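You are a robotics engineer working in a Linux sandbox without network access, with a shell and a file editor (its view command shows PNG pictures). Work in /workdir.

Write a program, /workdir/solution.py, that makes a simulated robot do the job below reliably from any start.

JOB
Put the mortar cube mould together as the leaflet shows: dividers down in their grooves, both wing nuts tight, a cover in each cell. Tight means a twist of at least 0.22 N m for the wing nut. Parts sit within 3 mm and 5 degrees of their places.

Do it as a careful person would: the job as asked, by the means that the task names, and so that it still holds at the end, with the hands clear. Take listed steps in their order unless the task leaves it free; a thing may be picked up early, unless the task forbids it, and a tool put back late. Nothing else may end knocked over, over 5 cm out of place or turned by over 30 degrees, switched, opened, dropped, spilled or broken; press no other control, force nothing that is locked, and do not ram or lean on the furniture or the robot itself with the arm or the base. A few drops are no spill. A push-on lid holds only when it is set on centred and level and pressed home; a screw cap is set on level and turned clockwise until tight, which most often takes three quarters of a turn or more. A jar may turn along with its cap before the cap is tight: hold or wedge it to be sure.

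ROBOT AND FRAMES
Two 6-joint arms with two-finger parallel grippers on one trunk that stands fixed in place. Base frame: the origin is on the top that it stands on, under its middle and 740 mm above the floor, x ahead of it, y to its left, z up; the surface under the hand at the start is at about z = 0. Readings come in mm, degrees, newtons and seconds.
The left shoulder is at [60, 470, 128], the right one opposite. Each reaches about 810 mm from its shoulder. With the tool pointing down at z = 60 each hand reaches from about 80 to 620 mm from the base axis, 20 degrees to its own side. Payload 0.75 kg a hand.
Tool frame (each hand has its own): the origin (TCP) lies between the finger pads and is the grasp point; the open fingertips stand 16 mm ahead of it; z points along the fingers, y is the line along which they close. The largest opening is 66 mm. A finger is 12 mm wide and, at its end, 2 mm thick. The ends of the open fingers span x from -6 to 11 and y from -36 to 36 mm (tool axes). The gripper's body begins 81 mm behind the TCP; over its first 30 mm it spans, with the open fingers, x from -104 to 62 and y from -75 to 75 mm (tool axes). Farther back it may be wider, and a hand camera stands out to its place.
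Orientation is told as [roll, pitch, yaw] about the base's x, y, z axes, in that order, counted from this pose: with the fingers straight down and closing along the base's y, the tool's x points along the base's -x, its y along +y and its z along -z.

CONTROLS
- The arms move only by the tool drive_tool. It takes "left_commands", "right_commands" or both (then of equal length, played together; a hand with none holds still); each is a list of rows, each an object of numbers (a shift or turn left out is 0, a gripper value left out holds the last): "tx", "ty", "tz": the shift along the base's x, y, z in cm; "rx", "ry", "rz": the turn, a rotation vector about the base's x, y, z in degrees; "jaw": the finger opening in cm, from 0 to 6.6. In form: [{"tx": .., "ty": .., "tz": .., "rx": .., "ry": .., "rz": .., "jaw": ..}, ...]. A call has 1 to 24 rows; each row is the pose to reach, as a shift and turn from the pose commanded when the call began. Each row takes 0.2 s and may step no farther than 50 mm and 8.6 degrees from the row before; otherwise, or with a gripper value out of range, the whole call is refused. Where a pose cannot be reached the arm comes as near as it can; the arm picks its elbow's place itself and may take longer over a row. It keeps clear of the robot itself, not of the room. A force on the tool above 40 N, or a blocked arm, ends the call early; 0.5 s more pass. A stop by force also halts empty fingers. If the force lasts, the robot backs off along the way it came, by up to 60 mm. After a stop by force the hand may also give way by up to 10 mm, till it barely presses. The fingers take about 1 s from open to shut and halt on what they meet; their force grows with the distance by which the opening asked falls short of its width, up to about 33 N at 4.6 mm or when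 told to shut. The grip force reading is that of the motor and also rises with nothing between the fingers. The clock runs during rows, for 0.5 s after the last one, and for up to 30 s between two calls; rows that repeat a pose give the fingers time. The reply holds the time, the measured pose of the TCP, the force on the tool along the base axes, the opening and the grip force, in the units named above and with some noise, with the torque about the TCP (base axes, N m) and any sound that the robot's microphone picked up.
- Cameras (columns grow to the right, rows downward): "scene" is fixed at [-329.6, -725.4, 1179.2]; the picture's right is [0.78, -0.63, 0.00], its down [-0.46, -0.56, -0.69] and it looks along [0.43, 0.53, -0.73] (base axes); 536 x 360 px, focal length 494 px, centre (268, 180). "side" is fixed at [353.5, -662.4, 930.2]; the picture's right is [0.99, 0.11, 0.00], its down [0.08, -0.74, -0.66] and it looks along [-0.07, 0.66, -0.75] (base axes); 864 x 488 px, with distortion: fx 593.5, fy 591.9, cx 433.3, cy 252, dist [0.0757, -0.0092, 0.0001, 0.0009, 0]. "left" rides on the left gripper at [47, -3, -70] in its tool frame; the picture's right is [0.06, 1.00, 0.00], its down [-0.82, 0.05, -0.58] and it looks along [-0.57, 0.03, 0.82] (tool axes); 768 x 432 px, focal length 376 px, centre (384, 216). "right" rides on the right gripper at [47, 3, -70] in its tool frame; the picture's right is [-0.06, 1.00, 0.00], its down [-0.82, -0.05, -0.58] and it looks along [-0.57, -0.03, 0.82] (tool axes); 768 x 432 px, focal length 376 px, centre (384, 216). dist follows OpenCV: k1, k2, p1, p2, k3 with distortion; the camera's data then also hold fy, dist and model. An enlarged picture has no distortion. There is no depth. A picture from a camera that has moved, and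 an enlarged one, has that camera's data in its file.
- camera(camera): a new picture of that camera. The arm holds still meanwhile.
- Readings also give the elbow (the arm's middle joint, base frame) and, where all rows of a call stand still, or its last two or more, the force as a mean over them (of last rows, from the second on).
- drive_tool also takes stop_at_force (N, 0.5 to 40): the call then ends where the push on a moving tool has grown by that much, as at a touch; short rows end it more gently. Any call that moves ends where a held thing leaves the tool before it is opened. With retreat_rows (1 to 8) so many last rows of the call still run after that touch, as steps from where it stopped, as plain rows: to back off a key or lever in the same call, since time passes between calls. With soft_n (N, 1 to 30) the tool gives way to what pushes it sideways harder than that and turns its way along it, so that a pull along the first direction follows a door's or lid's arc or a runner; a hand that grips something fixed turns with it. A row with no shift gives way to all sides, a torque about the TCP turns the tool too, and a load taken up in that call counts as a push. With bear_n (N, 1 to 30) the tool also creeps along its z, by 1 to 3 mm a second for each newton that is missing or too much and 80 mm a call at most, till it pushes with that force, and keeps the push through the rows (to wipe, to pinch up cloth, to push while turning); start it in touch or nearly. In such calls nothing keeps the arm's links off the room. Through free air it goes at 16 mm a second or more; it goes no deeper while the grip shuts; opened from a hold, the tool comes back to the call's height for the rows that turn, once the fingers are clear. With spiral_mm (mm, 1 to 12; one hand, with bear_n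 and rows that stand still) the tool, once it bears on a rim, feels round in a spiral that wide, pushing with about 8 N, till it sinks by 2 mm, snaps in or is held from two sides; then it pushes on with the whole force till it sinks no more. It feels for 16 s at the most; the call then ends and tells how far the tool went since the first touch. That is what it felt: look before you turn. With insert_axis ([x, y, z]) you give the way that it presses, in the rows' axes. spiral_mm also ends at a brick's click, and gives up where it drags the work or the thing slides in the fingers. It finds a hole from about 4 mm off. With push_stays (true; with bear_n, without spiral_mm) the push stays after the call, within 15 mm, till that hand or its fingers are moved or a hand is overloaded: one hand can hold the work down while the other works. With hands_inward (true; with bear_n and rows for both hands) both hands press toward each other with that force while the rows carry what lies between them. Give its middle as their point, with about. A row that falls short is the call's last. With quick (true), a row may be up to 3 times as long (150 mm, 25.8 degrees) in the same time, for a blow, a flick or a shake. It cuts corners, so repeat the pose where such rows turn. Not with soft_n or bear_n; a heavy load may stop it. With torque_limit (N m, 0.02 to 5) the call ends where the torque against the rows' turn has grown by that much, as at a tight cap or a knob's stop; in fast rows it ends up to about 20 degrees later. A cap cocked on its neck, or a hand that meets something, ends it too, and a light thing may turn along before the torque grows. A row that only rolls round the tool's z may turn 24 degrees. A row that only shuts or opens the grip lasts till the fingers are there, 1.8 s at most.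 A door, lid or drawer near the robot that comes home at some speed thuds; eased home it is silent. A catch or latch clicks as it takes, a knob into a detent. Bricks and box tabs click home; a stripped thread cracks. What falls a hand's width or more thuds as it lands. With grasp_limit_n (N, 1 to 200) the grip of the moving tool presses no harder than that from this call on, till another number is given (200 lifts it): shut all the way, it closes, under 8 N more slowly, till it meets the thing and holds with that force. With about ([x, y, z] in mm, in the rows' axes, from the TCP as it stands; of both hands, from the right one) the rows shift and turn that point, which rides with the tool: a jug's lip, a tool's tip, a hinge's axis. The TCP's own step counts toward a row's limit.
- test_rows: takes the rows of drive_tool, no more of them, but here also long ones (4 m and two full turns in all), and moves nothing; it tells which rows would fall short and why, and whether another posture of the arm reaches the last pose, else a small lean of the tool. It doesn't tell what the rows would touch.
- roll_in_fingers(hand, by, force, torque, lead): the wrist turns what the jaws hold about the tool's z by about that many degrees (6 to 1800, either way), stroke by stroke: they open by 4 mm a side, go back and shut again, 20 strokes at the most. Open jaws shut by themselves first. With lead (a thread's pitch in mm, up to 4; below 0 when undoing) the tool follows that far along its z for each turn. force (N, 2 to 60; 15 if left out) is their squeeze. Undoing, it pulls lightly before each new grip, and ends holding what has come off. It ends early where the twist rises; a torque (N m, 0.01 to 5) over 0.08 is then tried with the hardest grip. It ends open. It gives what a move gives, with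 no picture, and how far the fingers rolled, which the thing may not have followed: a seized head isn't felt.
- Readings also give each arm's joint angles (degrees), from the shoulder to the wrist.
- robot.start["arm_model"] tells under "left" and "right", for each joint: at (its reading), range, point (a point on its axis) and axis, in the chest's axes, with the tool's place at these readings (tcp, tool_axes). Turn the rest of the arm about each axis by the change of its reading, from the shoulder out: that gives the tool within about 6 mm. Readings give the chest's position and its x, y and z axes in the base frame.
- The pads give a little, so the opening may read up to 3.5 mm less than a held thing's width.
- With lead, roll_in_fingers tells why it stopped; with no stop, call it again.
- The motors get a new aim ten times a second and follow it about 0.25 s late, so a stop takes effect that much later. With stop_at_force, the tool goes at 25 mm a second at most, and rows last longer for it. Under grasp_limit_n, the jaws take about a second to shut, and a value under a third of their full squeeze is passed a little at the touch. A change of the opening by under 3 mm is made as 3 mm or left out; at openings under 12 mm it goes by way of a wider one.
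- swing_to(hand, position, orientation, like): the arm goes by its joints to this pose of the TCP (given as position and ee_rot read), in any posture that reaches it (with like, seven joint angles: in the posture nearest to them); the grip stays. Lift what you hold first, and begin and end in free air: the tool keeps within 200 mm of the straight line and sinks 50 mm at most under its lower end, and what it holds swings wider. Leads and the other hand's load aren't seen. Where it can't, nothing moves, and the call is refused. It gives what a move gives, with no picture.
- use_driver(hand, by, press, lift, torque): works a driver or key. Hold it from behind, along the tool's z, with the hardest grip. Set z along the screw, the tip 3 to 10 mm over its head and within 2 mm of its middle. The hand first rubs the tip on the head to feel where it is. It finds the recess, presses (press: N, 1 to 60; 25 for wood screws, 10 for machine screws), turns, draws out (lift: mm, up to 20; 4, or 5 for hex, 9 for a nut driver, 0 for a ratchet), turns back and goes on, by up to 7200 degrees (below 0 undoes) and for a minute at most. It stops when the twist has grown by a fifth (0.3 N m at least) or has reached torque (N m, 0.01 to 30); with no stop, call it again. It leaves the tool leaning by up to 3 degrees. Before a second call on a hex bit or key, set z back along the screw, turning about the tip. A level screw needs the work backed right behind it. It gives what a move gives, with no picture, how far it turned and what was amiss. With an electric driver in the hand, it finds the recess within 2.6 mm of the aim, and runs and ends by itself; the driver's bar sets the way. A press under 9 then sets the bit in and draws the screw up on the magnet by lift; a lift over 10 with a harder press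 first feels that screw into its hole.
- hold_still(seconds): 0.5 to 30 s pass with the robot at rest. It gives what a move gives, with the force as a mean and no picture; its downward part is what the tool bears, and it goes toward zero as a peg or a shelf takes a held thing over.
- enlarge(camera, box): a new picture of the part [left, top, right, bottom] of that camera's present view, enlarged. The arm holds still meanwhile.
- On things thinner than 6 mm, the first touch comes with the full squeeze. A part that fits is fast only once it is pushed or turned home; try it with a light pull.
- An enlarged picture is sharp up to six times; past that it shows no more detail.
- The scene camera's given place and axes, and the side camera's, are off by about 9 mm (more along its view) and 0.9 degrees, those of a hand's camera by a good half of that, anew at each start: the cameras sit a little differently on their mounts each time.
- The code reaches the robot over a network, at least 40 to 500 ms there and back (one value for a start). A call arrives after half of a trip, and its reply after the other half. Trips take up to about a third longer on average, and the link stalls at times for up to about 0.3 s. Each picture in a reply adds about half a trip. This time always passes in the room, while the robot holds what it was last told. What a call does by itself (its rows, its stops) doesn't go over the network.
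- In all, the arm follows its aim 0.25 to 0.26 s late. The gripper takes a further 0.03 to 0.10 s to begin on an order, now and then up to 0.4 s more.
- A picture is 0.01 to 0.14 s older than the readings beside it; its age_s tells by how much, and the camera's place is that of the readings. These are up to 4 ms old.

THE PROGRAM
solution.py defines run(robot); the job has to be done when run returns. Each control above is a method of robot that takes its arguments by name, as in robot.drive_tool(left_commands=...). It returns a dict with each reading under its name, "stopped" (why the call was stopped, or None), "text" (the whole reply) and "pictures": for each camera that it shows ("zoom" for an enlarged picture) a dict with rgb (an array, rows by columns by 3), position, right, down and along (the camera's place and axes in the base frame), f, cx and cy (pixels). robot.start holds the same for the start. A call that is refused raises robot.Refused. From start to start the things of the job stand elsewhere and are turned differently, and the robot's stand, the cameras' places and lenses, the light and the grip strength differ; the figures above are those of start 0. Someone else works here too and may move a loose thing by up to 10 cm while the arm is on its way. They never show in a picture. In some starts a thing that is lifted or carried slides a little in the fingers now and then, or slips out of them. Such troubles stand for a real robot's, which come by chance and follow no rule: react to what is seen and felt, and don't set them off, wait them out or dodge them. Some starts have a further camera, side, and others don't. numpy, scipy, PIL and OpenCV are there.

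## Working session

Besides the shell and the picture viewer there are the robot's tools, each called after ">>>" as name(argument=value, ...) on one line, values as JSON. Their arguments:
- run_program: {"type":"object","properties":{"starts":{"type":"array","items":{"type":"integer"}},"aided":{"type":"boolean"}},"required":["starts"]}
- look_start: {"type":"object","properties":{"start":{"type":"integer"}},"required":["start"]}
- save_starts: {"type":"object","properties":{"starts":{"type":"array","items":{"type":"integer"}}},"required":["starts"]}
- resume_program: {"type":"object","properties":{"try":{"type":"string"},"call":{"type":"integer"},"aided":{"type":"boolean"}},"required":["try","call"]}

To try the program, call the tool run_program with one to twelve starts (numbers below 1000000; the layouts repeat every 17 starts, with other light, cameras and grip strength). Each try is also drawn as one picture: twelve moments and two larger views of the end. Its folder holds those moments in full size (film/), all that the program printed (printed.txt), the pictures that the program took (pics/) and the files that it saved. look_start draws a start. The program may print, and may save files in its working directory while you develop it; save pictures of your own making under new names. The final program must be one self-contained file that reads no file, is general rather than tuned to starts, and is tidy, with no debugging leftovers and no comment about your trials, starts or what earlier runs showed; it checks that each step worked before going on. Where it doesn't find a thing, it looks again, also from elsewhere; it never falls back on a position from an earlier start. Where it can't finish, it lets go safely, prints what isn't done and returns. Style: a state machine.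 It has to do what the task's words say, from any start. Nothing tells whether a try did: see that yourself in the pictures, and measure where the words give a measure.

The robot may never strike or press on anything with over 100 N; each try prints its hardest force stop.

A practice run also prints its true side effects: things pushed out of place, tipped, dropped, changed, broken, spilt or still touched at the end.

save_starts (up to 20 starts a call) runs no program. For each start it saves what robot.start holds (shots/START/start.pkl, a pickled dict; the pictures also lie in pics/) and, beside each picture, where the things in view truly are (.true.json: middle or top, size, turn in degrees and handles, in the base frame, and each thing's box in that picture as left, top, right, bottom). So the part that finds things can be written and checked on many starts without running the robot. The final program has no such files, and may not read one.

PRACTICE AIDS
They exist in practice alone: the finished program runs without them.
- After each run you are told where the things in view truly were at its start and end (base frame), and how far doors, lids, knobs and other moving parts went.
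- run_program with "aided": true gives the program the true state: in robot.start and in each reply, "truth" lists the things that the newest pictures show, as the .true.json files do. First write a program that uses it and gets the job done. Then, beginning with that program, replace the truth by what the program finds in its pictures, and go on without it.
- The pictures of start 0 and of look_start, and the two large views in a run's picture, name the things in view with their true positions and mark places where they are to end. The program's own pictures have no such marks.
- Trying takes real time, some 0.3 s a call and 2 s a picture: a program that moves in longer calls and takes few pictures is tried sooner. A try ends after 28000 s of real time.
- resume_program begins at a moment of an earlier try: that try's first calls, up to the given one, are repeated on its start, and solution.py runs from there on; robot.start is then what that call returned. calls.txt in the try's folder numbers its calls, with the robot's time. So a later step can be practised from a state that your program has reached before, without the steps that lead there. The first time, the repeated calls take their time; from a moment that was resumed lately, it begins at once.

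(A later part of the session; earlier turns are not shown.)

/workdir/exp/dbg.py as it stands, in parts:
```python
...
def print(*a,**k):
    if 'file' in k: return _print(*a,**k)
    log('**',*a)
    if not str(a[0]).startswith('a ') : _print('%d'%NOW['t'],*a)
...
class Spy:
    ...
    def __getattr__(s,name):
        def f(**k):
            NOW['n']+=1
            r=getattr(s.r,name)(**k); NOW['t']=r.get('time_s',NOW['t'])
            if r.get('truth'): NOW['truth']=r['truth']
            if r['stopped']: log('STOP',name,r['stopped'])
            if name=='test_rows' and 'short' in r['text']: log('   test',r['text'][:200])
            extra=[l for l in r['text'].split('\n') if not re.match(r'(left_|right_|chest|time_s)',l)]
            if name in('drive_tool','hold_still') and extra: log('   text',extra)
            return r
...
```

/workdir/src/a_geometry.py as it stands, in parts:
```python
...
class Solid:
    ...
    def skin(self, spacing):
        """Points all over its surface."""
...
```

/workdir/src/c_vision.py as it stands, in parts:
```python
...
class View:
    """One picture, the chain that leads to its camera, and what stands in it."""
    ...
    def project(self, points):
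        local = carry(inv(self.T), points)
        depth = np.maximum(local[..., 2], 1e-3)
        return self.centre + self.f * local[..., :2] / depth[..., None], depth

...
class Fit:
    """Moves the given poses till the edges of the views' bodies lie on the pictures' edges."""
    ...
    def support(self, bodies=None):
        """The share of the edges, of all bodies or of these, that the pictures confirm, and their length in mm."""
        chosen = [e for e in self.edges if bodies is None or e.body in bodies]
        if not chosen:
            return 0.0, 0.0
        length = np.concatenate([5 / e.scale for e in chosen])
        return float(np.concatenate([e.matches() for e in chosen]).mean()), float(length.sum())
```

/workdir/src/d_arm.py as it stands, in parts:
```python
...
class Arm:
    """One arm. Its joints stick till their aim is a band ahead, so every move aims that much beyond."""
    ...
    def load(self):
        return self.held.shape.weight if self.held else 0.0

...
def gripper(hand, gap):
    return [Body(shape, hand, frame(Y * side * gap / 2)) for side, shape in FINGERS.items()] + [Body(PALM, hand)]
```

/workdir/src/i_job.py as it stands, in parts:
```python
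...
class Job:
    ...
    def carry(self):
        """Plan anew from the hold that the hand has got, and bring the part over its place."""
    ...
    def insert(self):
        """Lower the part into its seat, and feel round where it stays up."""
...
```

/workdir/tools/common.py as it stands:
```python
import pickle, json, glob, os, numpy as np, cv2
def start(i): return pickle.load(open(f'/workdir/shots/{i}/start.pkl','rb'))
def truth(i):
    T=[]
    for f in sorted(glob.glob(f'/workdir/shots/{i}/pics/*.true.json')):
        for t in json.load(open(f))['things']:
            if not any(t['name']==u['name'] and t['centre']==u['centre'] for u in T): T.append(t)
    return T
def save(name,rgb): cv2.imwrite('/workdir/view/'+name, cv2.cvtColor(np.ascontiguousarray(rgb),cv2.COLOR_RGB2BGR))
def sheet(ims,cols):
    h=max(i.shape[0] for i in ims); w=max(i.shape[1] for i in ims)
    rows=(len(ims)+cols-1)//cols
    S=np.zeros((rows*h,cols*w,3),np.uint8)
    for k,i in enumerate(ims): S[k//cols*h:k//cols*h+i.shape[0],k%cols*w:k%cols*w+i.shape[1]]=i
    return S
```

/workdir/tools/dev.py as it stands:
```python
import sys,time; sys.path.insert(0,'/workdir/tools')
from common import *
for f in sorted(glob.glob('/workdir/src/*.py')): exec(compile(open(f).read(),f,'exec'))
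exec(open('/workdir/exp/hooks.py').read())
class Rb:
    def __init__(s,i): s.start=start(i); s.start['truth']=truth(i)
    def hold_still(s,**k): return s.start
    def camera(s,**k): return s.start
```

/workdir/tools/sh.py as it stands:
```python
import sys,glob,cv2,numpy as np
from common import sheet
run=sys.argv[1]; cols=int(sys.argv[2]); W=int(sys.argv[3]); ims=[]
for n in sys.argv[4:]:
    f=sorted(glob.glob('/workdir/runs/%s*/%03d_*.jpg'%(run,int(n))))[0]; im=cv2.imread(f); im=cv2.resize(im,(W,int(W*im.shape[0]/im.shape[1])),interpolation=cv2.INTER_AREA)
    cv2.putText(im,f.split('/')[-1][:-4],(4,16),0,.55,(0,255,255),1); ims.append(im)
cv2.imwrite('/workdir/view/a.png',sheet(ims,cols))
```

```bash
cd /workdir && head -150 runs/028_start51/log.txt | cut -c1-230
```

```text
   5    3.0 SURVEY
   6    5.7    text ["left joints allow a turn about the tool's z of: [190.0, -150.0]"]
   8    7.6    text ["left joints allow a turn about the tool's z of: [190.0, -150.0]"]
  10    9.8    text ["left joints allow a turn about the tool's z of: [190.0, -150.0]"]
  12   11.8    text ["right joints allow a turn about the tool's z of: [170.0, -170.0]"]
  14   13.7    text ["right joints allow a turn about the tool's z of: [170.0, -170.0]"]
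  16   15.9    text ["right joints allow a turn about the tool's z of: [170.0, -170.0]"]
  18   19.2    text ["left joints allow a turn about the tool's z of: [170.0, -170.0]"]
  19   24.3    text ["right joints allow a turn about the tool's z of: [170.0, -170.0]"]
  28   24.3   discover 6.5s [('plate', '[354 124 0]'), ('collar', '[286 -196 0]'), ('cover', '[390 335 0]'), ('cover', '[220 186 0]'), ('wall', '[524 478 0]'), ('wall', '[480 79 0]'), ('wing nut', '[428 -73 9]'), ('wing nut', '[42
  28   24.3   scene [-2.65 -8.95 -1.76 -0.43 0.13 -0.19] [0.86 7489.57]
  28   24.3   discover 0.9s [] missing ['cover', 'rack'] [543 119]
  28   24.3 CALIBRATE
  30   41.5    text ["left joints allow a turn about the tool's z of: [170.0, -170.0]"]
  31   41.5   look#3 x1 l hand [5.8 3.3 -1.4 2.4 -0.1 0.7] sup [0.80 4712.70] 0.3s
  31   41.5   discover 0.9s [] missing ['cover', 'rack'] 
  33   47.7    text ["left joints allow a turn about the tool's z of: [100.0, -240.0]"]
  34   47.7   look#4 x1 l hand [2.1 -1.2 0.5 0.2 -0.3 -0.0] sup [0.82 3874.49] 0.3s
  34   47.7   discover 1.0s [('cover', '[298 365 0]')] missing ['rack'] 
  36   53.9    text ["left joints allow a turn about the tool's z of: [180.0, -170.0]"]
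  37   53.9   look#5 x1 l hand [-0.4 0.4 -0.3 -0.0 -0.2 -0.1] sup [0.75 2877.75] 0.2s
  37   53.9   discover 0.9s [] missing ['rack'] 
  39   60.3    text ["left joints allow a turn about the tool's z of: [260.0, -80.0]"]
  40   60.3   look#6 x1 l hand [0.8 0.5 2.0 0.0 -0.3 0.0] sup [0.81 2468.13] 0.4s
  40   60.3   discover 0.8s [] missing ['rack'] 
  42   68.0    text ["left joints allow a turn about the tool's z of: [320.0, -20.0]"]
  43   69.2    text ["left joints allow a turn about the tool's z of: [320.0, -20.0]"]
  44   69.2   look#7 x1 l hand [-0.5 -0.4 -0.0 -0.1 0.0 0.1] sup [0.77 1739.34] 0.2s
  44   69.2   discover 0.7s [] missing ['rack'] 
  45   69.2    test left hand would fall short: row 6, 7, 8, 9 (row 6: joint 6 at its end (1 is at the shoulder); short by 9.0 mm and 162.0 degrees; another posture of the arm reaches the last pose)
  46   69.2    test left hand would fall short: row 6, 7, 8, 9 (row 6: joint 6 at its end (1 is at the shoulder); short by 10.0 mm and 164.0 degrees; another posture of the arm reaches the last pose)
  47   69.2    test left hand would fall short: row 6, 7, 8, 9 (row 6: joint 6 at its end (1 is at the shoulder); short by 8.0 mm and 120.0 degrees; another posture of the arm reaches the last pose)
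  48   69.2    test left hand would fall short: row 6, 7, 8, 9 (row 6: joint 6 at its end (1 is at the shoulder); short by 6.0 mm and 123.0 degrees; another posture of the arm reaches the last pose)
  49   69.2    test left hand would fall short: row 6, 7, 8, 9 (row 6: joint 6 at its end (1 is at the shoulder); short by 7.0 mm and 111.0 degrees; another posture of the arm reaches the last pose)
  50   78.0    text ["left joints allow a turn about the tool's z of: [170.0, -170.0]"]
  51   79.4    text ["left joints allow a turn about the tool's z of: [170.0, -170.0]"]
  53   79.4   scene [-0.08 6.36 1.66 0.28 0.01 -0.09] [0.82 7324.80]
  53   79.4 CALIBRATE
  55   86.9    text ["right joints allow a turn about the tool's z of: [170.0, -170.0]"]
  56   90.9    text ["right joints allow a turn about the tool's z of: [170.0, -170.0]"]
  57   90.9   look#8 x1 r hand [-3.9 1.3 -2.6 -4.3 0.2 4.2] sup [0.80 4122.19] 0.3s
  57   90.9   discover 0.7s [] missing ['rack'] 
  59   96.4    text ["right joints allow a turn about the tool's z of: [110.0, -230.0]"]
  60   96.4   look#9 x1 r hand [-1.0 -2.0 0.2 0.1 -0.2 -0.1] sup [0.88 3978.42] 0.3s
  60   96.4   discover 0.7s [] missing ['rack'] 
  62  102.3    text ["right joints allow a turn about the tool's z of: [170.0, -170.0]"]
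  63  102.3   look#10 x1 r hand [-1.5 -1.1 -0.6 -0.3 -0.1 0.0] sup [0.92 3876.50] 0.3s
  63  102.3   discover 0.7s [] missing ['rack'] 
  65  108.8    text ["right joints allow a turn about the tool's z of: [270.0, -80.0]"]
  66  108.8   look#11 x1 r hand [0.0 -0.5 0.8 0.1 0.1 -0.1] sup [0.82 2801.26] 0.2s
  66  108.8   discover 0.6s [] missing ['rack'] 
  68  114.5    text ["right joints allow a turn about the tool's z of: [320.0, -20.0]"]
  69  114.5   look#12 x1 r hand [-0.9 -0.0 -0.6 -0.1 0.0 0.0] sup [0.87 2489.64] 0.2s
  69  114.5   discover 0.6s [] missing ['rack'] 
  70  114.5    test right hand would fall short: row 6, 7, 8, 9 (row 6: joint 6 at its end (1 is at the shoulder); short by 7.0 mm and 123.0 degrees; another posture of the arm reaches the last pose)
  71  114.5    test right hand would fall short: row 6, 7, 8, 9 (row 6: joint 6 at its end (1 is at the shoulder); short by 8.0 mm and 118.0 degrees; another posture of the arm reaches the last pose)
  72  114.5    test right hand would fall short: row 6, 7, 8, 9 (row 6: joint 6 at its end (1 is at the shoulder); short by 8.0 mm and 109.0 degrees; another posture of the arm reaches the last pose)
  73  122.5    text ["right joints allow a turn about the tool's z of: [260.0, -80.0]"]
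  74  128.1    text ["right joints allow a turn about the tool's z of: [180.0, -160.0]"]
  75  131.0    text ["right joints allow a turn about the tool's z of: [170.0, -170.0]"]
  77  131.0   scene [-1.87 -1.38 -0.79 -0.07 0.09 0.01] [0.85 7233.68]
  77  131.0 SEEK
  86  131.0   discover 0.9s [] missing ['rack'] [543 119]
  88  143.9    text ["right joints allow a turn about the tool's z of: [170.0, -170.0]"]
  89  148.0    text ["right joints allow a turn about the tool's z of: [170.0, -170.0]"]
  90  148.0   look#14 x1 r hand [-0.5 0.4 -0.5 -0.1 0.1 -0.0] sup [0.89 1941.98] 0.2s
  90  148.0   discover 0.8s [] missing ['rack'] 
  92  153.4    text ["right joints allow a turn about the tool's z of: [170.0, -170.0]"]
  93  153.4   look#15 x1 r hand [0.2 -0.3 0.0 0.1 -0.1 -0.0] sup [0.94 2536.19] 0.3s
  93  153.4   discover 0.8s [] missing ['rack'] 
  94  160.7    text ["right joints allow a turn about the tool's z of: [170.0, -170.0]"]
  95  163.3    text ["right joints allow a turn about the tool's z of: [170.0, -170.0]"]
  97  168.3    text ["left joints allow a turn about the tool's z of: [170.0, -170.0]"]
  98  168.3   look#16 x1 l hand [-0.2 0.4 -0.4 -0.0 0.0 -0.0] sup [0.84 2652.21] 0.2s
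  98  168.3   discover 0.8s [] missing ['rack'] 
 100  174.1    text ["left joints allow a turn about the tool's z of: [180.0, -170.0]"]
 101  174.1   look#17 x1 l hand [-0.5 -1.1 0.1 0.2 0.1 -0.2] sup [0.75 1544.53] 0.2s
 101  174.1   discover 1.1s [('rack', '[201 348 0]')] missing [] 
 103  174.1   plan wall left at [521 476 0] -> seat [385 124 14] tilt 0/0 cost 0.8 early 0 0.0s
 103  174.1 REACH
 104  181.9    text ["left joints allow a turn about the tool's z of: [70.0, -280.0]"]
 105  181.9   look#18 x1 l hand [1.0 0.1 -0.1 -0.0 -0.0 -0.1] sup [0.90 545.02] 0.2s | wall [-1.0 -0.5 0.0 0.0 0.0 0.2] sup [0.97 342.85] gap 30.0 truth [521.0, 466.0, 25.0] yaw -107.0 tilt 0 (me [521 477 25] -106)
 105  181.9 GRASP
 106  185.0    text ["left joints allow a turn about the tool's z of: [70.0, -280.0]"]
 107  186.8    text ["left joints allow a turn about the tool's z of: [70.0, -270.0]"]
 108  188.3    text ["left joints allow a turn about the tool's z of: [70.0, -270.0]"]
 110  192.3    text ["left joints allow a turn about the tool's z of: [70.0, -270.0]"]
 110  192.3 CARRY
 111  192.3   look#19 x1 l hand [0.0 0.0 0.0 0.0 -0.0 0.0] sup [0.91 273.14] 0.2s | wall [2.0 -1.0 -2.1 -1.1 -0.6 0.1] sup [0.91 273.14] gap 13.8 truth [522.0, 466.0, 52.0] yaw -107.0 tilt 0 (me [522 475 51] -106)
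 112  192.3   plan wall left at [522 475 26] -> seat [385 124 14] tilt 1/1 cost 0.4 early 0 0.0s
 113  198.4    text ["left joints allow a turn about the tool's z of: [130.0, -210.0]"]
 115  198.4   look#21 x1 l hand [-0.8 -0.3 -0.1 -0.0 0.1 0.2] sup [0.84 4356.27] 0.5s | wall [-1.1 0.9 1.1 1.0 0.4 -0.1] sup [0.87 1128.65] gap 13.8 truth [383.0, 116.0, 63.0] yaw -90.0 tilt 1 (me [385 124 63] -90)
 115  198.4 INSERT
 116  201.8    text ["left joints allow a turn about the tool's z of: [130.0, -210.0]"]
 117  203.4    text ["left joints allow a turn about the tool's z of: [130.0, -210.0]"]
 119  203.4   look#23 x1 l hand [-0.4 -0.0 0.3 -0.1 0.0 -0.0] sup [0.84 4380.78] 0.5s | wall [-0.1 0.1 0.0 0.1 0.0 -0.0] sup [0.86 1157.90] gap 13.8 truth [384.0, 115.0, 57.0] yaw -90.0 tilt 0 (me [385 123 58] -89)
 120  206.4    text ["left joints allow a turn about the tool's z of: [130.0, -210.0]"]
 120  206.4   entry [-0.7 -0.2 12.9 -0.2 0.3 0.1]
 121  208.4    text ["left joints allow a turn about the tool's z of: [130.0, -210.0]"]
 122  210.7    text ["left joints allow a turn about the tool's z of: [130.0, -210.0]"]
 124  210.7   look#25 x1 l hand [0.3 0.1 -0.1 -0.1 -0.1 -0.1] sup [0.82 4230.81] 0.5s | wall [-0.3 0.2 0.0 0.4 0.4 -0.1] sup [0.84 1119.87] gap 13.8 truth [384.0, 115.0, 39.0] yaw -90.0 tilt 0 (me [386 123 39] -90)
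 124  210.7   lower True [0.6 0.9 0.3 0.6 -0.0 0.1] F [6.7 -9.6 13.5]
 124  210.7 RELEASE
 125  213.2    text ["left joints allow a turn about the tool's z of: [130.0, -210.0]"]
 126  214.4    text ["left joints allow a turn about the tool's z of: [130.0, -210.0]"]
 127  217.3    text ["left joints allow a turn about the tool's z of: [130.0, -210.0]"]
 129  217.3   look#27 x1 l hand [-0.2 0.2 -0.3 -0.0 0.0 0.1] sup [0.84 5343.21] 0.5s | wall [0.6 0.8 0.4 0.6 0.1 0.1] sup [0.85 1371.50] gap 29.8 truth [384.0, 115.0, 39.0] yaw -90.0 tilt 0 (me [386 123 39] -90)
 129  217.3   takes True [0.6 0.8 0.4 0.6 0.1 0.1]
 129  217.3 ** a wall is in place
 130  217.3    test left hand would fall short: row 8, 9, 10 (row 8: joint 6 at its end (1 is at the shoulder); short by 3.0 mm and 44.0 degrees; another posture of the arm reaches the last pose)
 132  217.3   plan wall left at [480 79 0] -> seat [322 123 14] tilt 10/10 cost 1.1 early 0 0.0s
 132  217.3 REACH
 133  223.7    text ["left joints allow a turn about the tool's z of: [130.0, -210.0]"]
 134  223.7   look#28 x1 l hand [0.3 1.0 -0.0 0.1 0.1 0.0] sup [0.85 807.00] 0.2s | wall [0.2 -0.6 0.0 0.0 0.0 -0.1] sup [0.96 322.52] gap 29.8 truth [478.0, 70.0, 25.0] yaw 98.0 tilt 0 (me [481 79 25] 98)
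 134  223.7 GRASP
 135  226.9    text ["left joints allow a turn about the tool's z of: [130.0, -210.0]"]
 136  228.6    text ["left joints allow a turn about the tool's z of: [130.0, -210.0]"]
 137  230.5    text ["left joints allow a turn about the tool's z of: [130.0, -210.0]"]
 138  231.7    text ["left joints allow a turn about the tool's z of: [130.0, -210.0]"]
 140  235.7    text ["left joints allow a turn about the tool's z of: [130.0, -210.0]"]
 140  235.7 CARRY
 141  235.7   look#29 x1 l hand [0.1 -0.2 -0.2 0.0 0.3 0.1] sup [0.81 589.50] 0.2s | wall [0.1 0.1 -1.3 -0.1 0.1 0.1] sup [0.93 272.62] gap 13.8 truth [480.0, 70.0, 53.0] yaw 98.0 tilt 0 (me [483 79 54] 98)
 142  235.7   plan wall left at [484 79 29] -> seat [321 123 14] tilt 10/10 cost 0.5 early 0 0.0s
 143  242.2    text ["left joints allow a turn about the tool's z of: [130.0, -210.0]"]
 145  242.2   look#31 x1 l hand [0.1 -0.7 1.2 -0.1 -0.4 -0.0] sup [0.82 4144.97] 0.4s | wall [0.3 -0.1 0.2 -0.2 -0.1 0.1] sup [0.88 783.39] gap 13.8 truth [320.0, 115.0, 62.0] yaw 90.0 tilt 0 (me [321 122 62] 90)
 145  242.2 INSERT
 146  245.3    text ["left joints allow a turn about the tool's z of: [130.0, -210.0]"]
 147  246.9    text ["left joints allow a turn about the tool's z of: [130.0, -210.0]"]
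 148  248.6    text ["left joints allow a turn about the tool's z of: [130.0, -210.0]"]
 150  248.6   look#33 x1 l hand [-0.2 -0.0 -0.4 0.1 0.0 -0.0] sup [0.83 4222.34] 0.5s | wall [0.1 0.1 0.2 0.1 -0.1 -0.0] sup [0.87 786.66] gap 13.8 truth [320.0, 114.0, 58.0] yaw 90.0 tilt 1 (me [321 122 58] 90)
 151  251.5    text ["left joints allow a turn about the tool's z of: [130.0, -210.0]"]
 151  251.5   entry [-0.4 0.7 14.7 0.2 -0.0 -0.1]
 152  253.7    text ["left joints allow a turn about the tool's z of: [130.0, -210.0]"]
 153  256.0    text ["left joints allow a turn about the tool's z of: [130.0, -210.0]"]
 155  256.0   look#35 x1 l hand [0.2 -0.0 0.1 -0.1 0.0 0.0] sup [0.83 3668.60] 0.5s | wall [0.0 -0.4 -0.1 -0.6 -0.2 0.1] sup [0.88 784.33] gap 13.8 truth [321.0, 115.0, 39.0] yaw 90.0 tilt 0 (me [322 123 39] 90)
 155  256.0   lower True [-0.0 -1.1 -0.1 -0.6 0.1 -0.1] F [2.2 -2.5 15.7]
 155  256.0 RELEASE
 156  258.4    text ["left joints allow a turn about the tool's z of: [130.0, -210.0]"]
 157  259.7    text ["left joints allow a turn about the tool's z of: [130.0, -210.0]"]
 158  262.6    text ["left joints allow a turn about the tool's z of: [130.0, -210.0]"]
 160  262.6   look#37 x1 l hand [-0.4 0.3 -0.4 -0.0 -0.1 -0.1] sup [0.85 5301.65] 0.5s | wall [0.1 -1.1 -0.0 -0.5 0.0 -0.1] sup [0.89 975.15] gap 29.8 truth [320.0, 115.0, 39.0] yaw 90.0 tilt 0 (me [322 123 39] 90)
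 160  262.6   takes True [ 0.1 -1.1 -0.  -0.5  0.  -0.1]
 160  262.6 ** a wall is in place
 162  262.6   plan divider left at [186 296 6] -> seat [353 151 14] tilt 0/0 cost 1.2 early 0 0.1s
 162  262.6 REACH
 163  269.3    text ["left joints allow a turn about the tool's z of: [210.0, -130.0]"]
 164  269.3   look#38 x3 l hand [0.1 0.3 0.1 0.0 0.0 0.1] sup [0.77 2101.68] 1.1s | divider [-0.3 0.3 -0.2 0.3 -0.3 -0.2] sup [0.65 124.93] gap 18.8 truth [186.0, 288.0, 31.0] yaw -107.0 tilt 0 (me [187 296 31] 74)
 164  269.3 GRASP
 165  273.3    text ["left joints allow a turn about the tool's z of: [210.0, -130.0]"]
 166  274.9    text ["left joints allow a turn about the tool's z of: [210.0, -130.0]"]
```

```bash
cd /workdir && sed -i "s/if not re.match(r'(left_|right_|chest|time_s)',l)/if not re.match(r'(left_|right_|chest|time_s|left joints|right joints)',l)/" exp/dbg.py && grep -v "  text" runs/028_start51/log.txt | grep "divider\|LOST\|BACK" | grep -v "^.*plan" | cut -c1-200 | sed -n '1,32p'; grep -v "  text" runs/028_start53/log.txt | grep "discover\|LOST\|BACK" | head -20 | cut -c1-250
```

```text
 164  269.3   look#38 x3 l hand [0.1 0.3 0.1 0.0 0.0 0.1] sup [0.77 2101.68] 1.1s | divider [-0.3 0.3 -0.2 0.3 -0.3 -0.2] sup [0.65 124.93] gap 18.8 truth [186.0, 288.0, 31.0] yaw -107.0 tilt 0 (me [1
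 171  282.1   look#39 x1 l hand [-0.2 0.6 0.1 0.1 0.1 0.1] sup [0.72 1472.76] 0.3s | divider [-0.3 -0.1 -0.2 0.9 0.7 -0.3] sup [0.72 121.69] gap 5.5 truth [186.0, 289.0, 55.0] yaw -107.0 tilt 1 (me [1
 176  291.6   look#41 x1 l hand [-0.6 0.7 0.3 0.1 0.2 -0.1] sup [0.77 4054.80] 0.6s | divider [0.5 0.2 -1.9 -0.4 -0.5 1.0] sup [0.72 318.13] gap 5.5 truth [350.0, 143.0, 97.0] yaw 90.0 tilt 1 (me [351
 176  291.6    LOST rack [202 348 0] [0.11 255.56]
 176  291.6    LOST divider [198 330 6] [0.00 0.00]
 176  291.6    LOST divider [208 366 6] [0.01 71.50]
 176  291.6    LOST divider [218 401 5] [0.00 0.00]
 181  298.1   look#43 x1 l hand [-0.2 -0.3 -0.1 -0.1 0.0 -0.1] sup [0.79 4013.88] 0.6s | divider [-0.2 0.6 -0.9 0.6 0.1 -0.0] sup [0.76 316.00] gap 5.5 truth [352.0, 143.0, 94.0] yaw 90.0 tilt 1 (me [
 181  298.1    LOST spacer [268 -18 0] [0.27 131.57]
 188  311.1   look#45 x3 l hand [0.1 0.2 0.0 0.1 0.1 -0.0] sup [0.76 2697.28] 1.6s | divider [-0.1 0.3 0.2 0.5 0.1 -0.1] sup [0.68 182.69] gap 5.5 truth [353.0, 142.0, 39.0] yaw 90.0 tilt 1 (me [355 1
 193  318.8   look#47 x3 l hand [-0.1 0.1 -0.3 -0.1 -0.0 0.0] sup [0.79 4134.82] 1.8s | divider [0.1 0.9 0.1 -0.4 0.6 0.0] sup [0.65 264.68] gap 18.6 truth [353.0, 142.0, 39.0] yaw 90.0 tilt 0 (me [35
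 193  318.8 ** a divider is in place
 197  328.6    BACK rack [202 348 0] [0.73 1320.45]
 197  328.6    BACK divider [198 330 6] [0.38 134.24]
 197  328.6    BACK divider [208 366 6] [0.70 190.80]
 197  328.6    BACK divider [217 400 5] [0.90 161.97]
 202  344.4    BACK spacer [268 -18 0] [0.94 152.09]
 208  360.5   look#50 x3 l hand [0.6 0.1 1.5 0.2 -0.4 0.1] sup [0.76 1771.43] 0.9s | divider [0.3 1.0 -1.6 -0.1 0.2 0.1] sup [0.57 125.17] gap 19.2 truth [196.0, 323.0, 31.0] yaw -107.0 tilt 0 (me [19
 216  374.8   look#51 x1 l hand [-0.1 -0.2 -0.2 -0.1 0.0 -0.1] sup [0.73 1321.01] 0.2s | divider [0.1 -1.0 -0.4 -0.7 0.0 0.4] sup [0.74 118.13] gap 5.5 truth [195.0, 324.0, 54.0] yaw -107.0 tilt 0 (me
 221  382.5   look#53 x1 l hand [-0.3 0.1 -0.3 -0.1 0.2 -0.2] sup [0.82 4808.52] 0.6s | divider [0.9 1.5 1.2 1.2 -1.0 -0.3] sup [0.76 312.14] gap 5.5 truth [351.0, 87.0, 104.0] yaw -90.0 tilt 1 (me [3
 221  382.5    LOST spacer [475 -121 0] [0.10 131.45]
 226  389.8   look#55 x1 l hand [-0.0 -0.2 -0.3 0.0 0.0 -0.0] sup [0.81 4626.23] 0.6s | divider [-0.1 0.2 0.1 0.2 0.2 0.1] sup [0.72 315.37] gap 5.5 truth [351.0, 87.0, 95.0] yaw -90.0 tilt 1 (me [353
 233  402.4   look#57 x1 l hand [0.0 0.2 0.3 0.1 -0.1 0.0] sup [0.77 2846.79] 0.5s | divider [-0.3 0.5 0.3 0.9 0.1 -0.2] sup [0.75 162.82] gap 5.5 truth [352.0, 86.0, 39.0] yaw -90.0 tilt 0 (me [354 9
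 238  409.1   look#59 x3 l hand [-0.0 -0.1 -0.4 -0.0 0.1 0.0] sup [0.78 4284.23] 1.7s | divider [-0.5 -0.0 -0.4 0.2 -0.3 0.2] sup [0.66 221.13] gap 18.6 truth [352.0, 86.0, 39.0] yaw -90.0 tilt 0 (me 
 238  409.1 ** a divider is in place
 243  425.6    BACK spacer [475 -121 0] [0.95 152.65]
 249  439.5   look#61 x3 l hand [0.0 0.3 0.3 0.1 -0.1 0.0] sup [0.72 1410.62] 0.6s | divider [0.0 0.0 0.0 -0.0 -0.0 0.0] sup [0.42 133.20] gap 18.6 truth [206.0, 357.0, 31.0] yaw -107.0 tilt 0 (me [20
 249  439.5    LOST divider [207 366 5] [0.42 133.20]
 249  439.5   discover 0.2s [] missing ['divider'] 
 249  439.5 ** reach: the divider is not where it was
 254  447.2   discover 0.2s [] missing ['divider'] 
 264  452.0   discover 0.3s [] missing ['divider'] [543 119]
  28   25.4   discover 6.2s [('plate', '[332 29 0]'), ('collar', '[380 -215 0]'), ('cover', '[390 294 0]'), ('wall', '[477 224 0]'), ('wall', '[460 -34 0]'), ('wing nut', '[176 93 9]'), ('wing nut', '[239 -50 9]'), ('spacer', '[177 -117 0]'), ('space
  28   25.4   discover 2.7s [] missing ['cover', 'cover', 'rack'] [540 125]
  31   45.2   discover 0.9s [] missing ['cover', 'cover', 'rack'] 
  34   51.8   discover 1.1s [] missing ['cover', 'cover', 'rack'] 
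  37   58.3   discover 1.4s [('cover', '[260 478 0]')] missing ['cover', 'rack'] 
  40   65.8   discover 0.9s [] missing ['cover', 'rack'] 
  44   75.6   discover 0.8s [] missing ['cover', 'rack'] 
  57   97.5   discover 0.8s [] missing ['cover', 'rack'] 
  60  103.6   discover 0.8s [] missing ['cover', 'rack'] 
  63  109.4   discover 0.8s [] missing ['cover', 'rack'] 
  66  115.9   discover 1.2s [('rack', '[239 342 0]')] missing ['cover'] 
  69  122.2   discover 0.2s [] missing ['cover'] 
  86  138.9   discover 0.3s [] missing ['cover'] [540 125]
  90  155.6   discover 0.3s [] missing ['cover'] 
  93  160.5   discover 0.3s [] missing ['cover'] 
  98  175.7   discover 0.3s [] missing ['cover'] 
 101  182.6   discover 0.3s [] missing ['cover'] 
 104  187.9   discover 0.3s [] missing ['cover'] 
 107  193.0   discover 0.3s [] missing ['cover'] 
 110  198.0   discover 0.3s [('cover', '[441 513 0]')] missing [] 
```

```bash
cd /workdir/tools && ls ../runs/028_start51/*.jpg | sed -n '1,3p;40,41p;52,53p;61p' && python sh.py 028_start51 2 900 1 61 40 52
```

```text
../runs/028_start51/001_far.jpg
../runs/028_start51/002_far.jpg
../runs/028_start51/003_calibrate.jpg
../runs/028_start51/040_carry.jpg
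../runs/028_start51/041_carry.jpg
../runs/028_start51/052_carry.jpg
../runs/028_start51/053_carry.jpg
../runs/028_start51/061_reach.jpg
```

View /workdir/view/a.png

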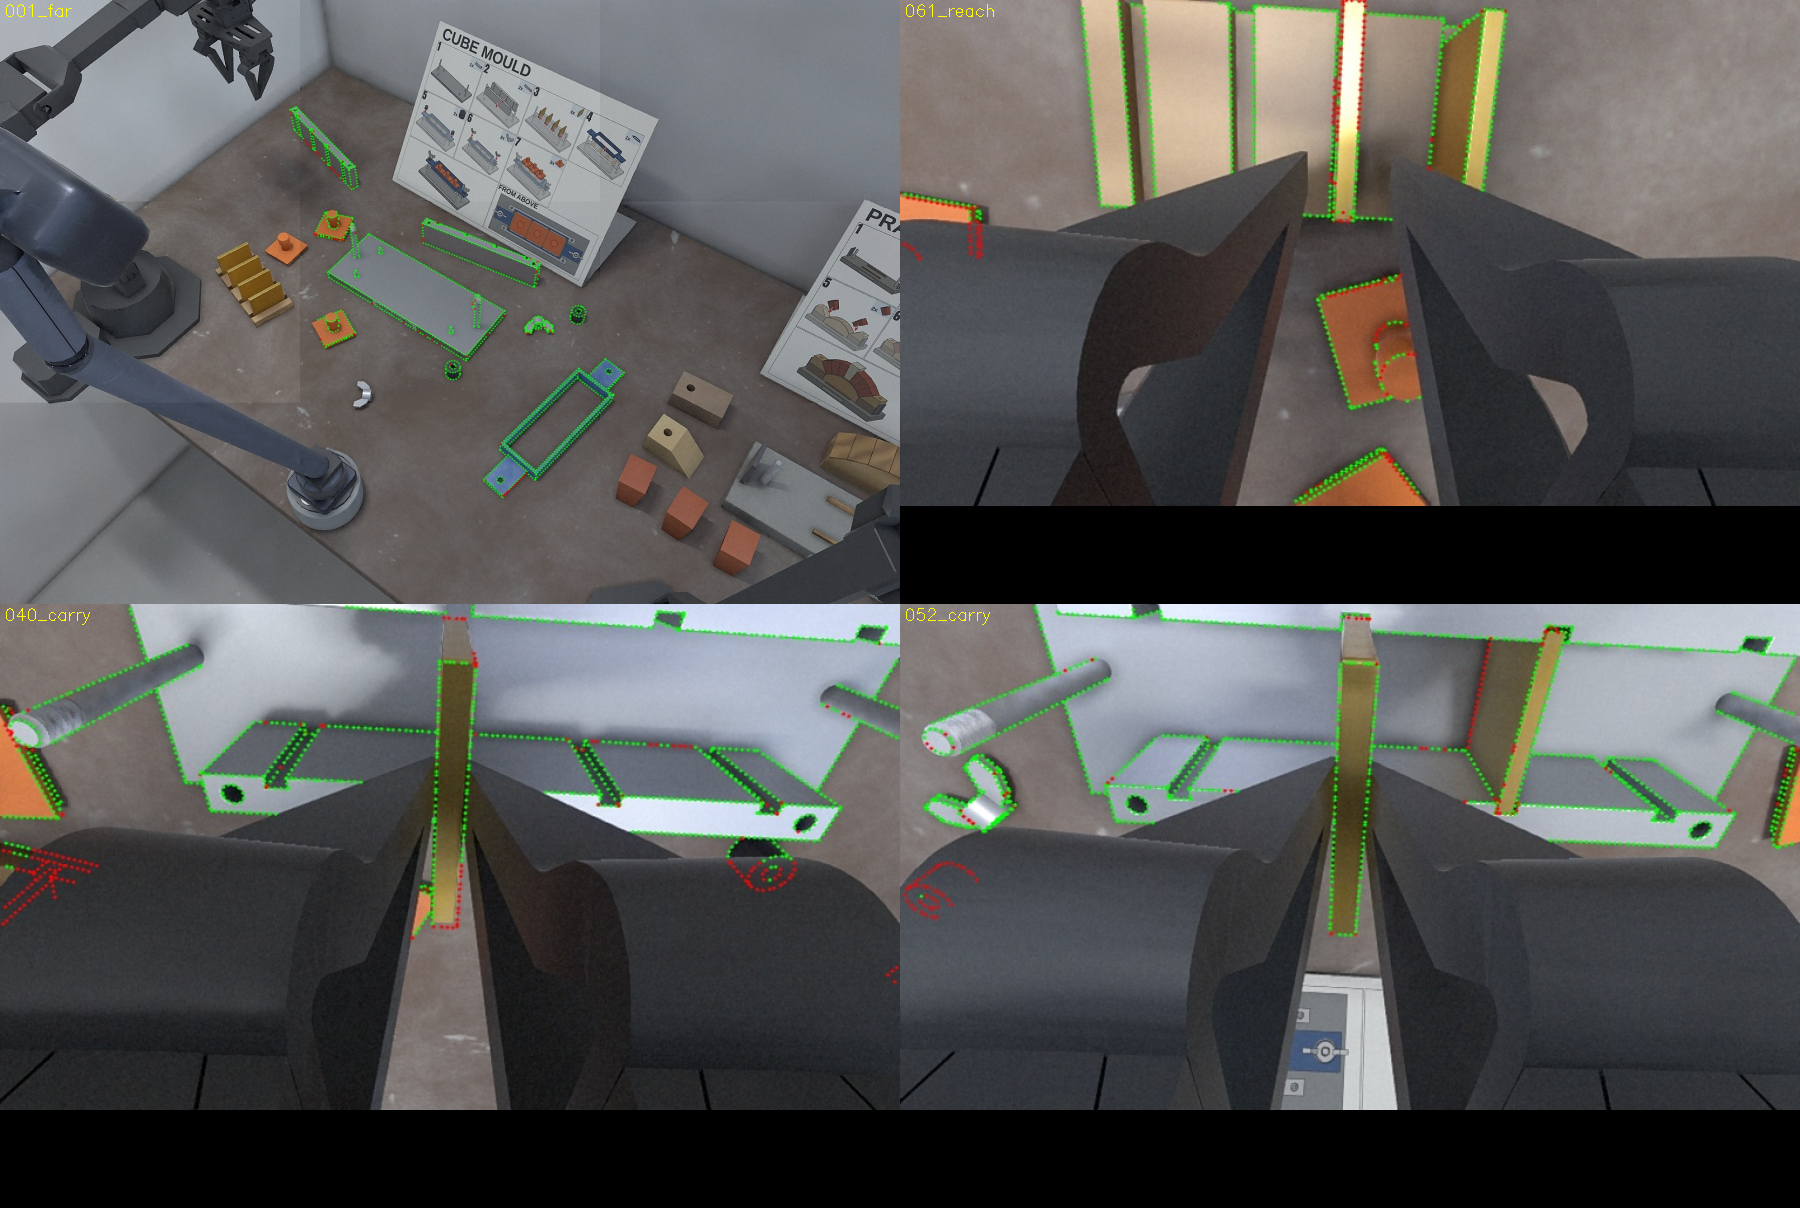

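```bash
cd /workdir && ls runs/028_start51/pics | head -30 | tr '\n' ' '; ls runs/028_start51/pics | wc -l; du -sh runs; df -h . | tail -1; python - <<'E'
import sys; sys.path.insert(0,'tools')
from dev import *
import json
ims=[]
fs=sorted(glob.glob('/workdir/runs/028_start51/pics/*left.png'))[:5]
print(fs)
E
```

```text
000_left.json 000_left.png 000_right.json 000_right.png 000_scene.json 000_scene.png 000_side.json 000_side.png 002_left.json 002_left.png 004_right.json 004_right.png 005_scene.json 005_scene.png 007_left.json 007_left.png 009_left.json 009_left.png 012_left.json 012_left.png 014_right.json 014_right.png 016_right.json 016_right.png 019_right.json 019_right.png 023_zoom.json 023_zoom.png 024_zoom.json 024_zoom.png 566
1.6G	runs
/dev/vda        252G  3.2G   78G   4% /
['/workdir/runs/028_start51/pics/000_left.png', '/workdir/runs/028_start51/pics/002_left.png', '/workdir/runs/028_start51/pics/007_left.png', '/workdir/runs/028_start51/pics/009_left.png', '/workdir/runs/028_start51/pics/012_left.png']
```

```bash
cd /workdir && cat > tools/t15.py <<'E'
from dev import *
import json
R='/workdir/runs/028_start51/pics/'
ims=[]
mount=None
fs=[('007',36),('009',10),('012',66)]
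views=[]
for n,g in fs:
    j=json.load(open(R+n+'_left.json')); rgb=cv2.imread(R+n+'_left.png')[...,::-1].copy()
    if mount is None:
        s=start(0); P=s['pictures']['left']; a=Arm(Rb(0),'left'); mount=a.mount
    v=View(dict(rgb=rgb,f=j['f'] if 'f' in j else j['focal_px'],cx=384,cy=216),mount); v.bodies=gripper(np.eye(4),g)[:2]; views.append(v)
f=Fit(views,[mount],4); print(f.support(),mount.T)
for v,(n,g) in zip(views,fs):
    im=(255*(v.rgb/255.)**.55).astype(np.uint8)
    for b in gripper(np.eye(4),g)[:2]+EXTRA(g) if 'EXTRA' in globals() else gripper(np.eye(4),g)[:2]:
        for s in b.shape.solids:
            p,d=v.project(carry(b.T,s.skin(3))); 
            if (d>10).sum()>2: cv2.polylines(im,[cv2.convexHull(p[d>10].astype(np.int32))],True,(255,255,0),1)
    ims.append(im)
save('a.png',sheet(ims,2))
E
cat runs/028_start51/pics/007_left.json | head -c 600; cd tools && python t15.py
```

```text
{"position": [270.5, 389.5, 376.1], "right": [-0.0601, 0.9982, 0.0019], "down": [0.8211, 0.0484, 0.5687], "along": [0.5675, 0.0357, -0.8226], "f": 376.4, "cx": 384.0, "cy": 216.0, "age_s": 0.038}(0.990751207821756, 528.2541432137172) [[  0.06  -0.82  -0.57  46.09]
 [  1.     0.05   0.03  -2.33]
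 [ -0.    -0.57   0.82 -74.58]
 [  0.     0.     0.     1.  ]]
```

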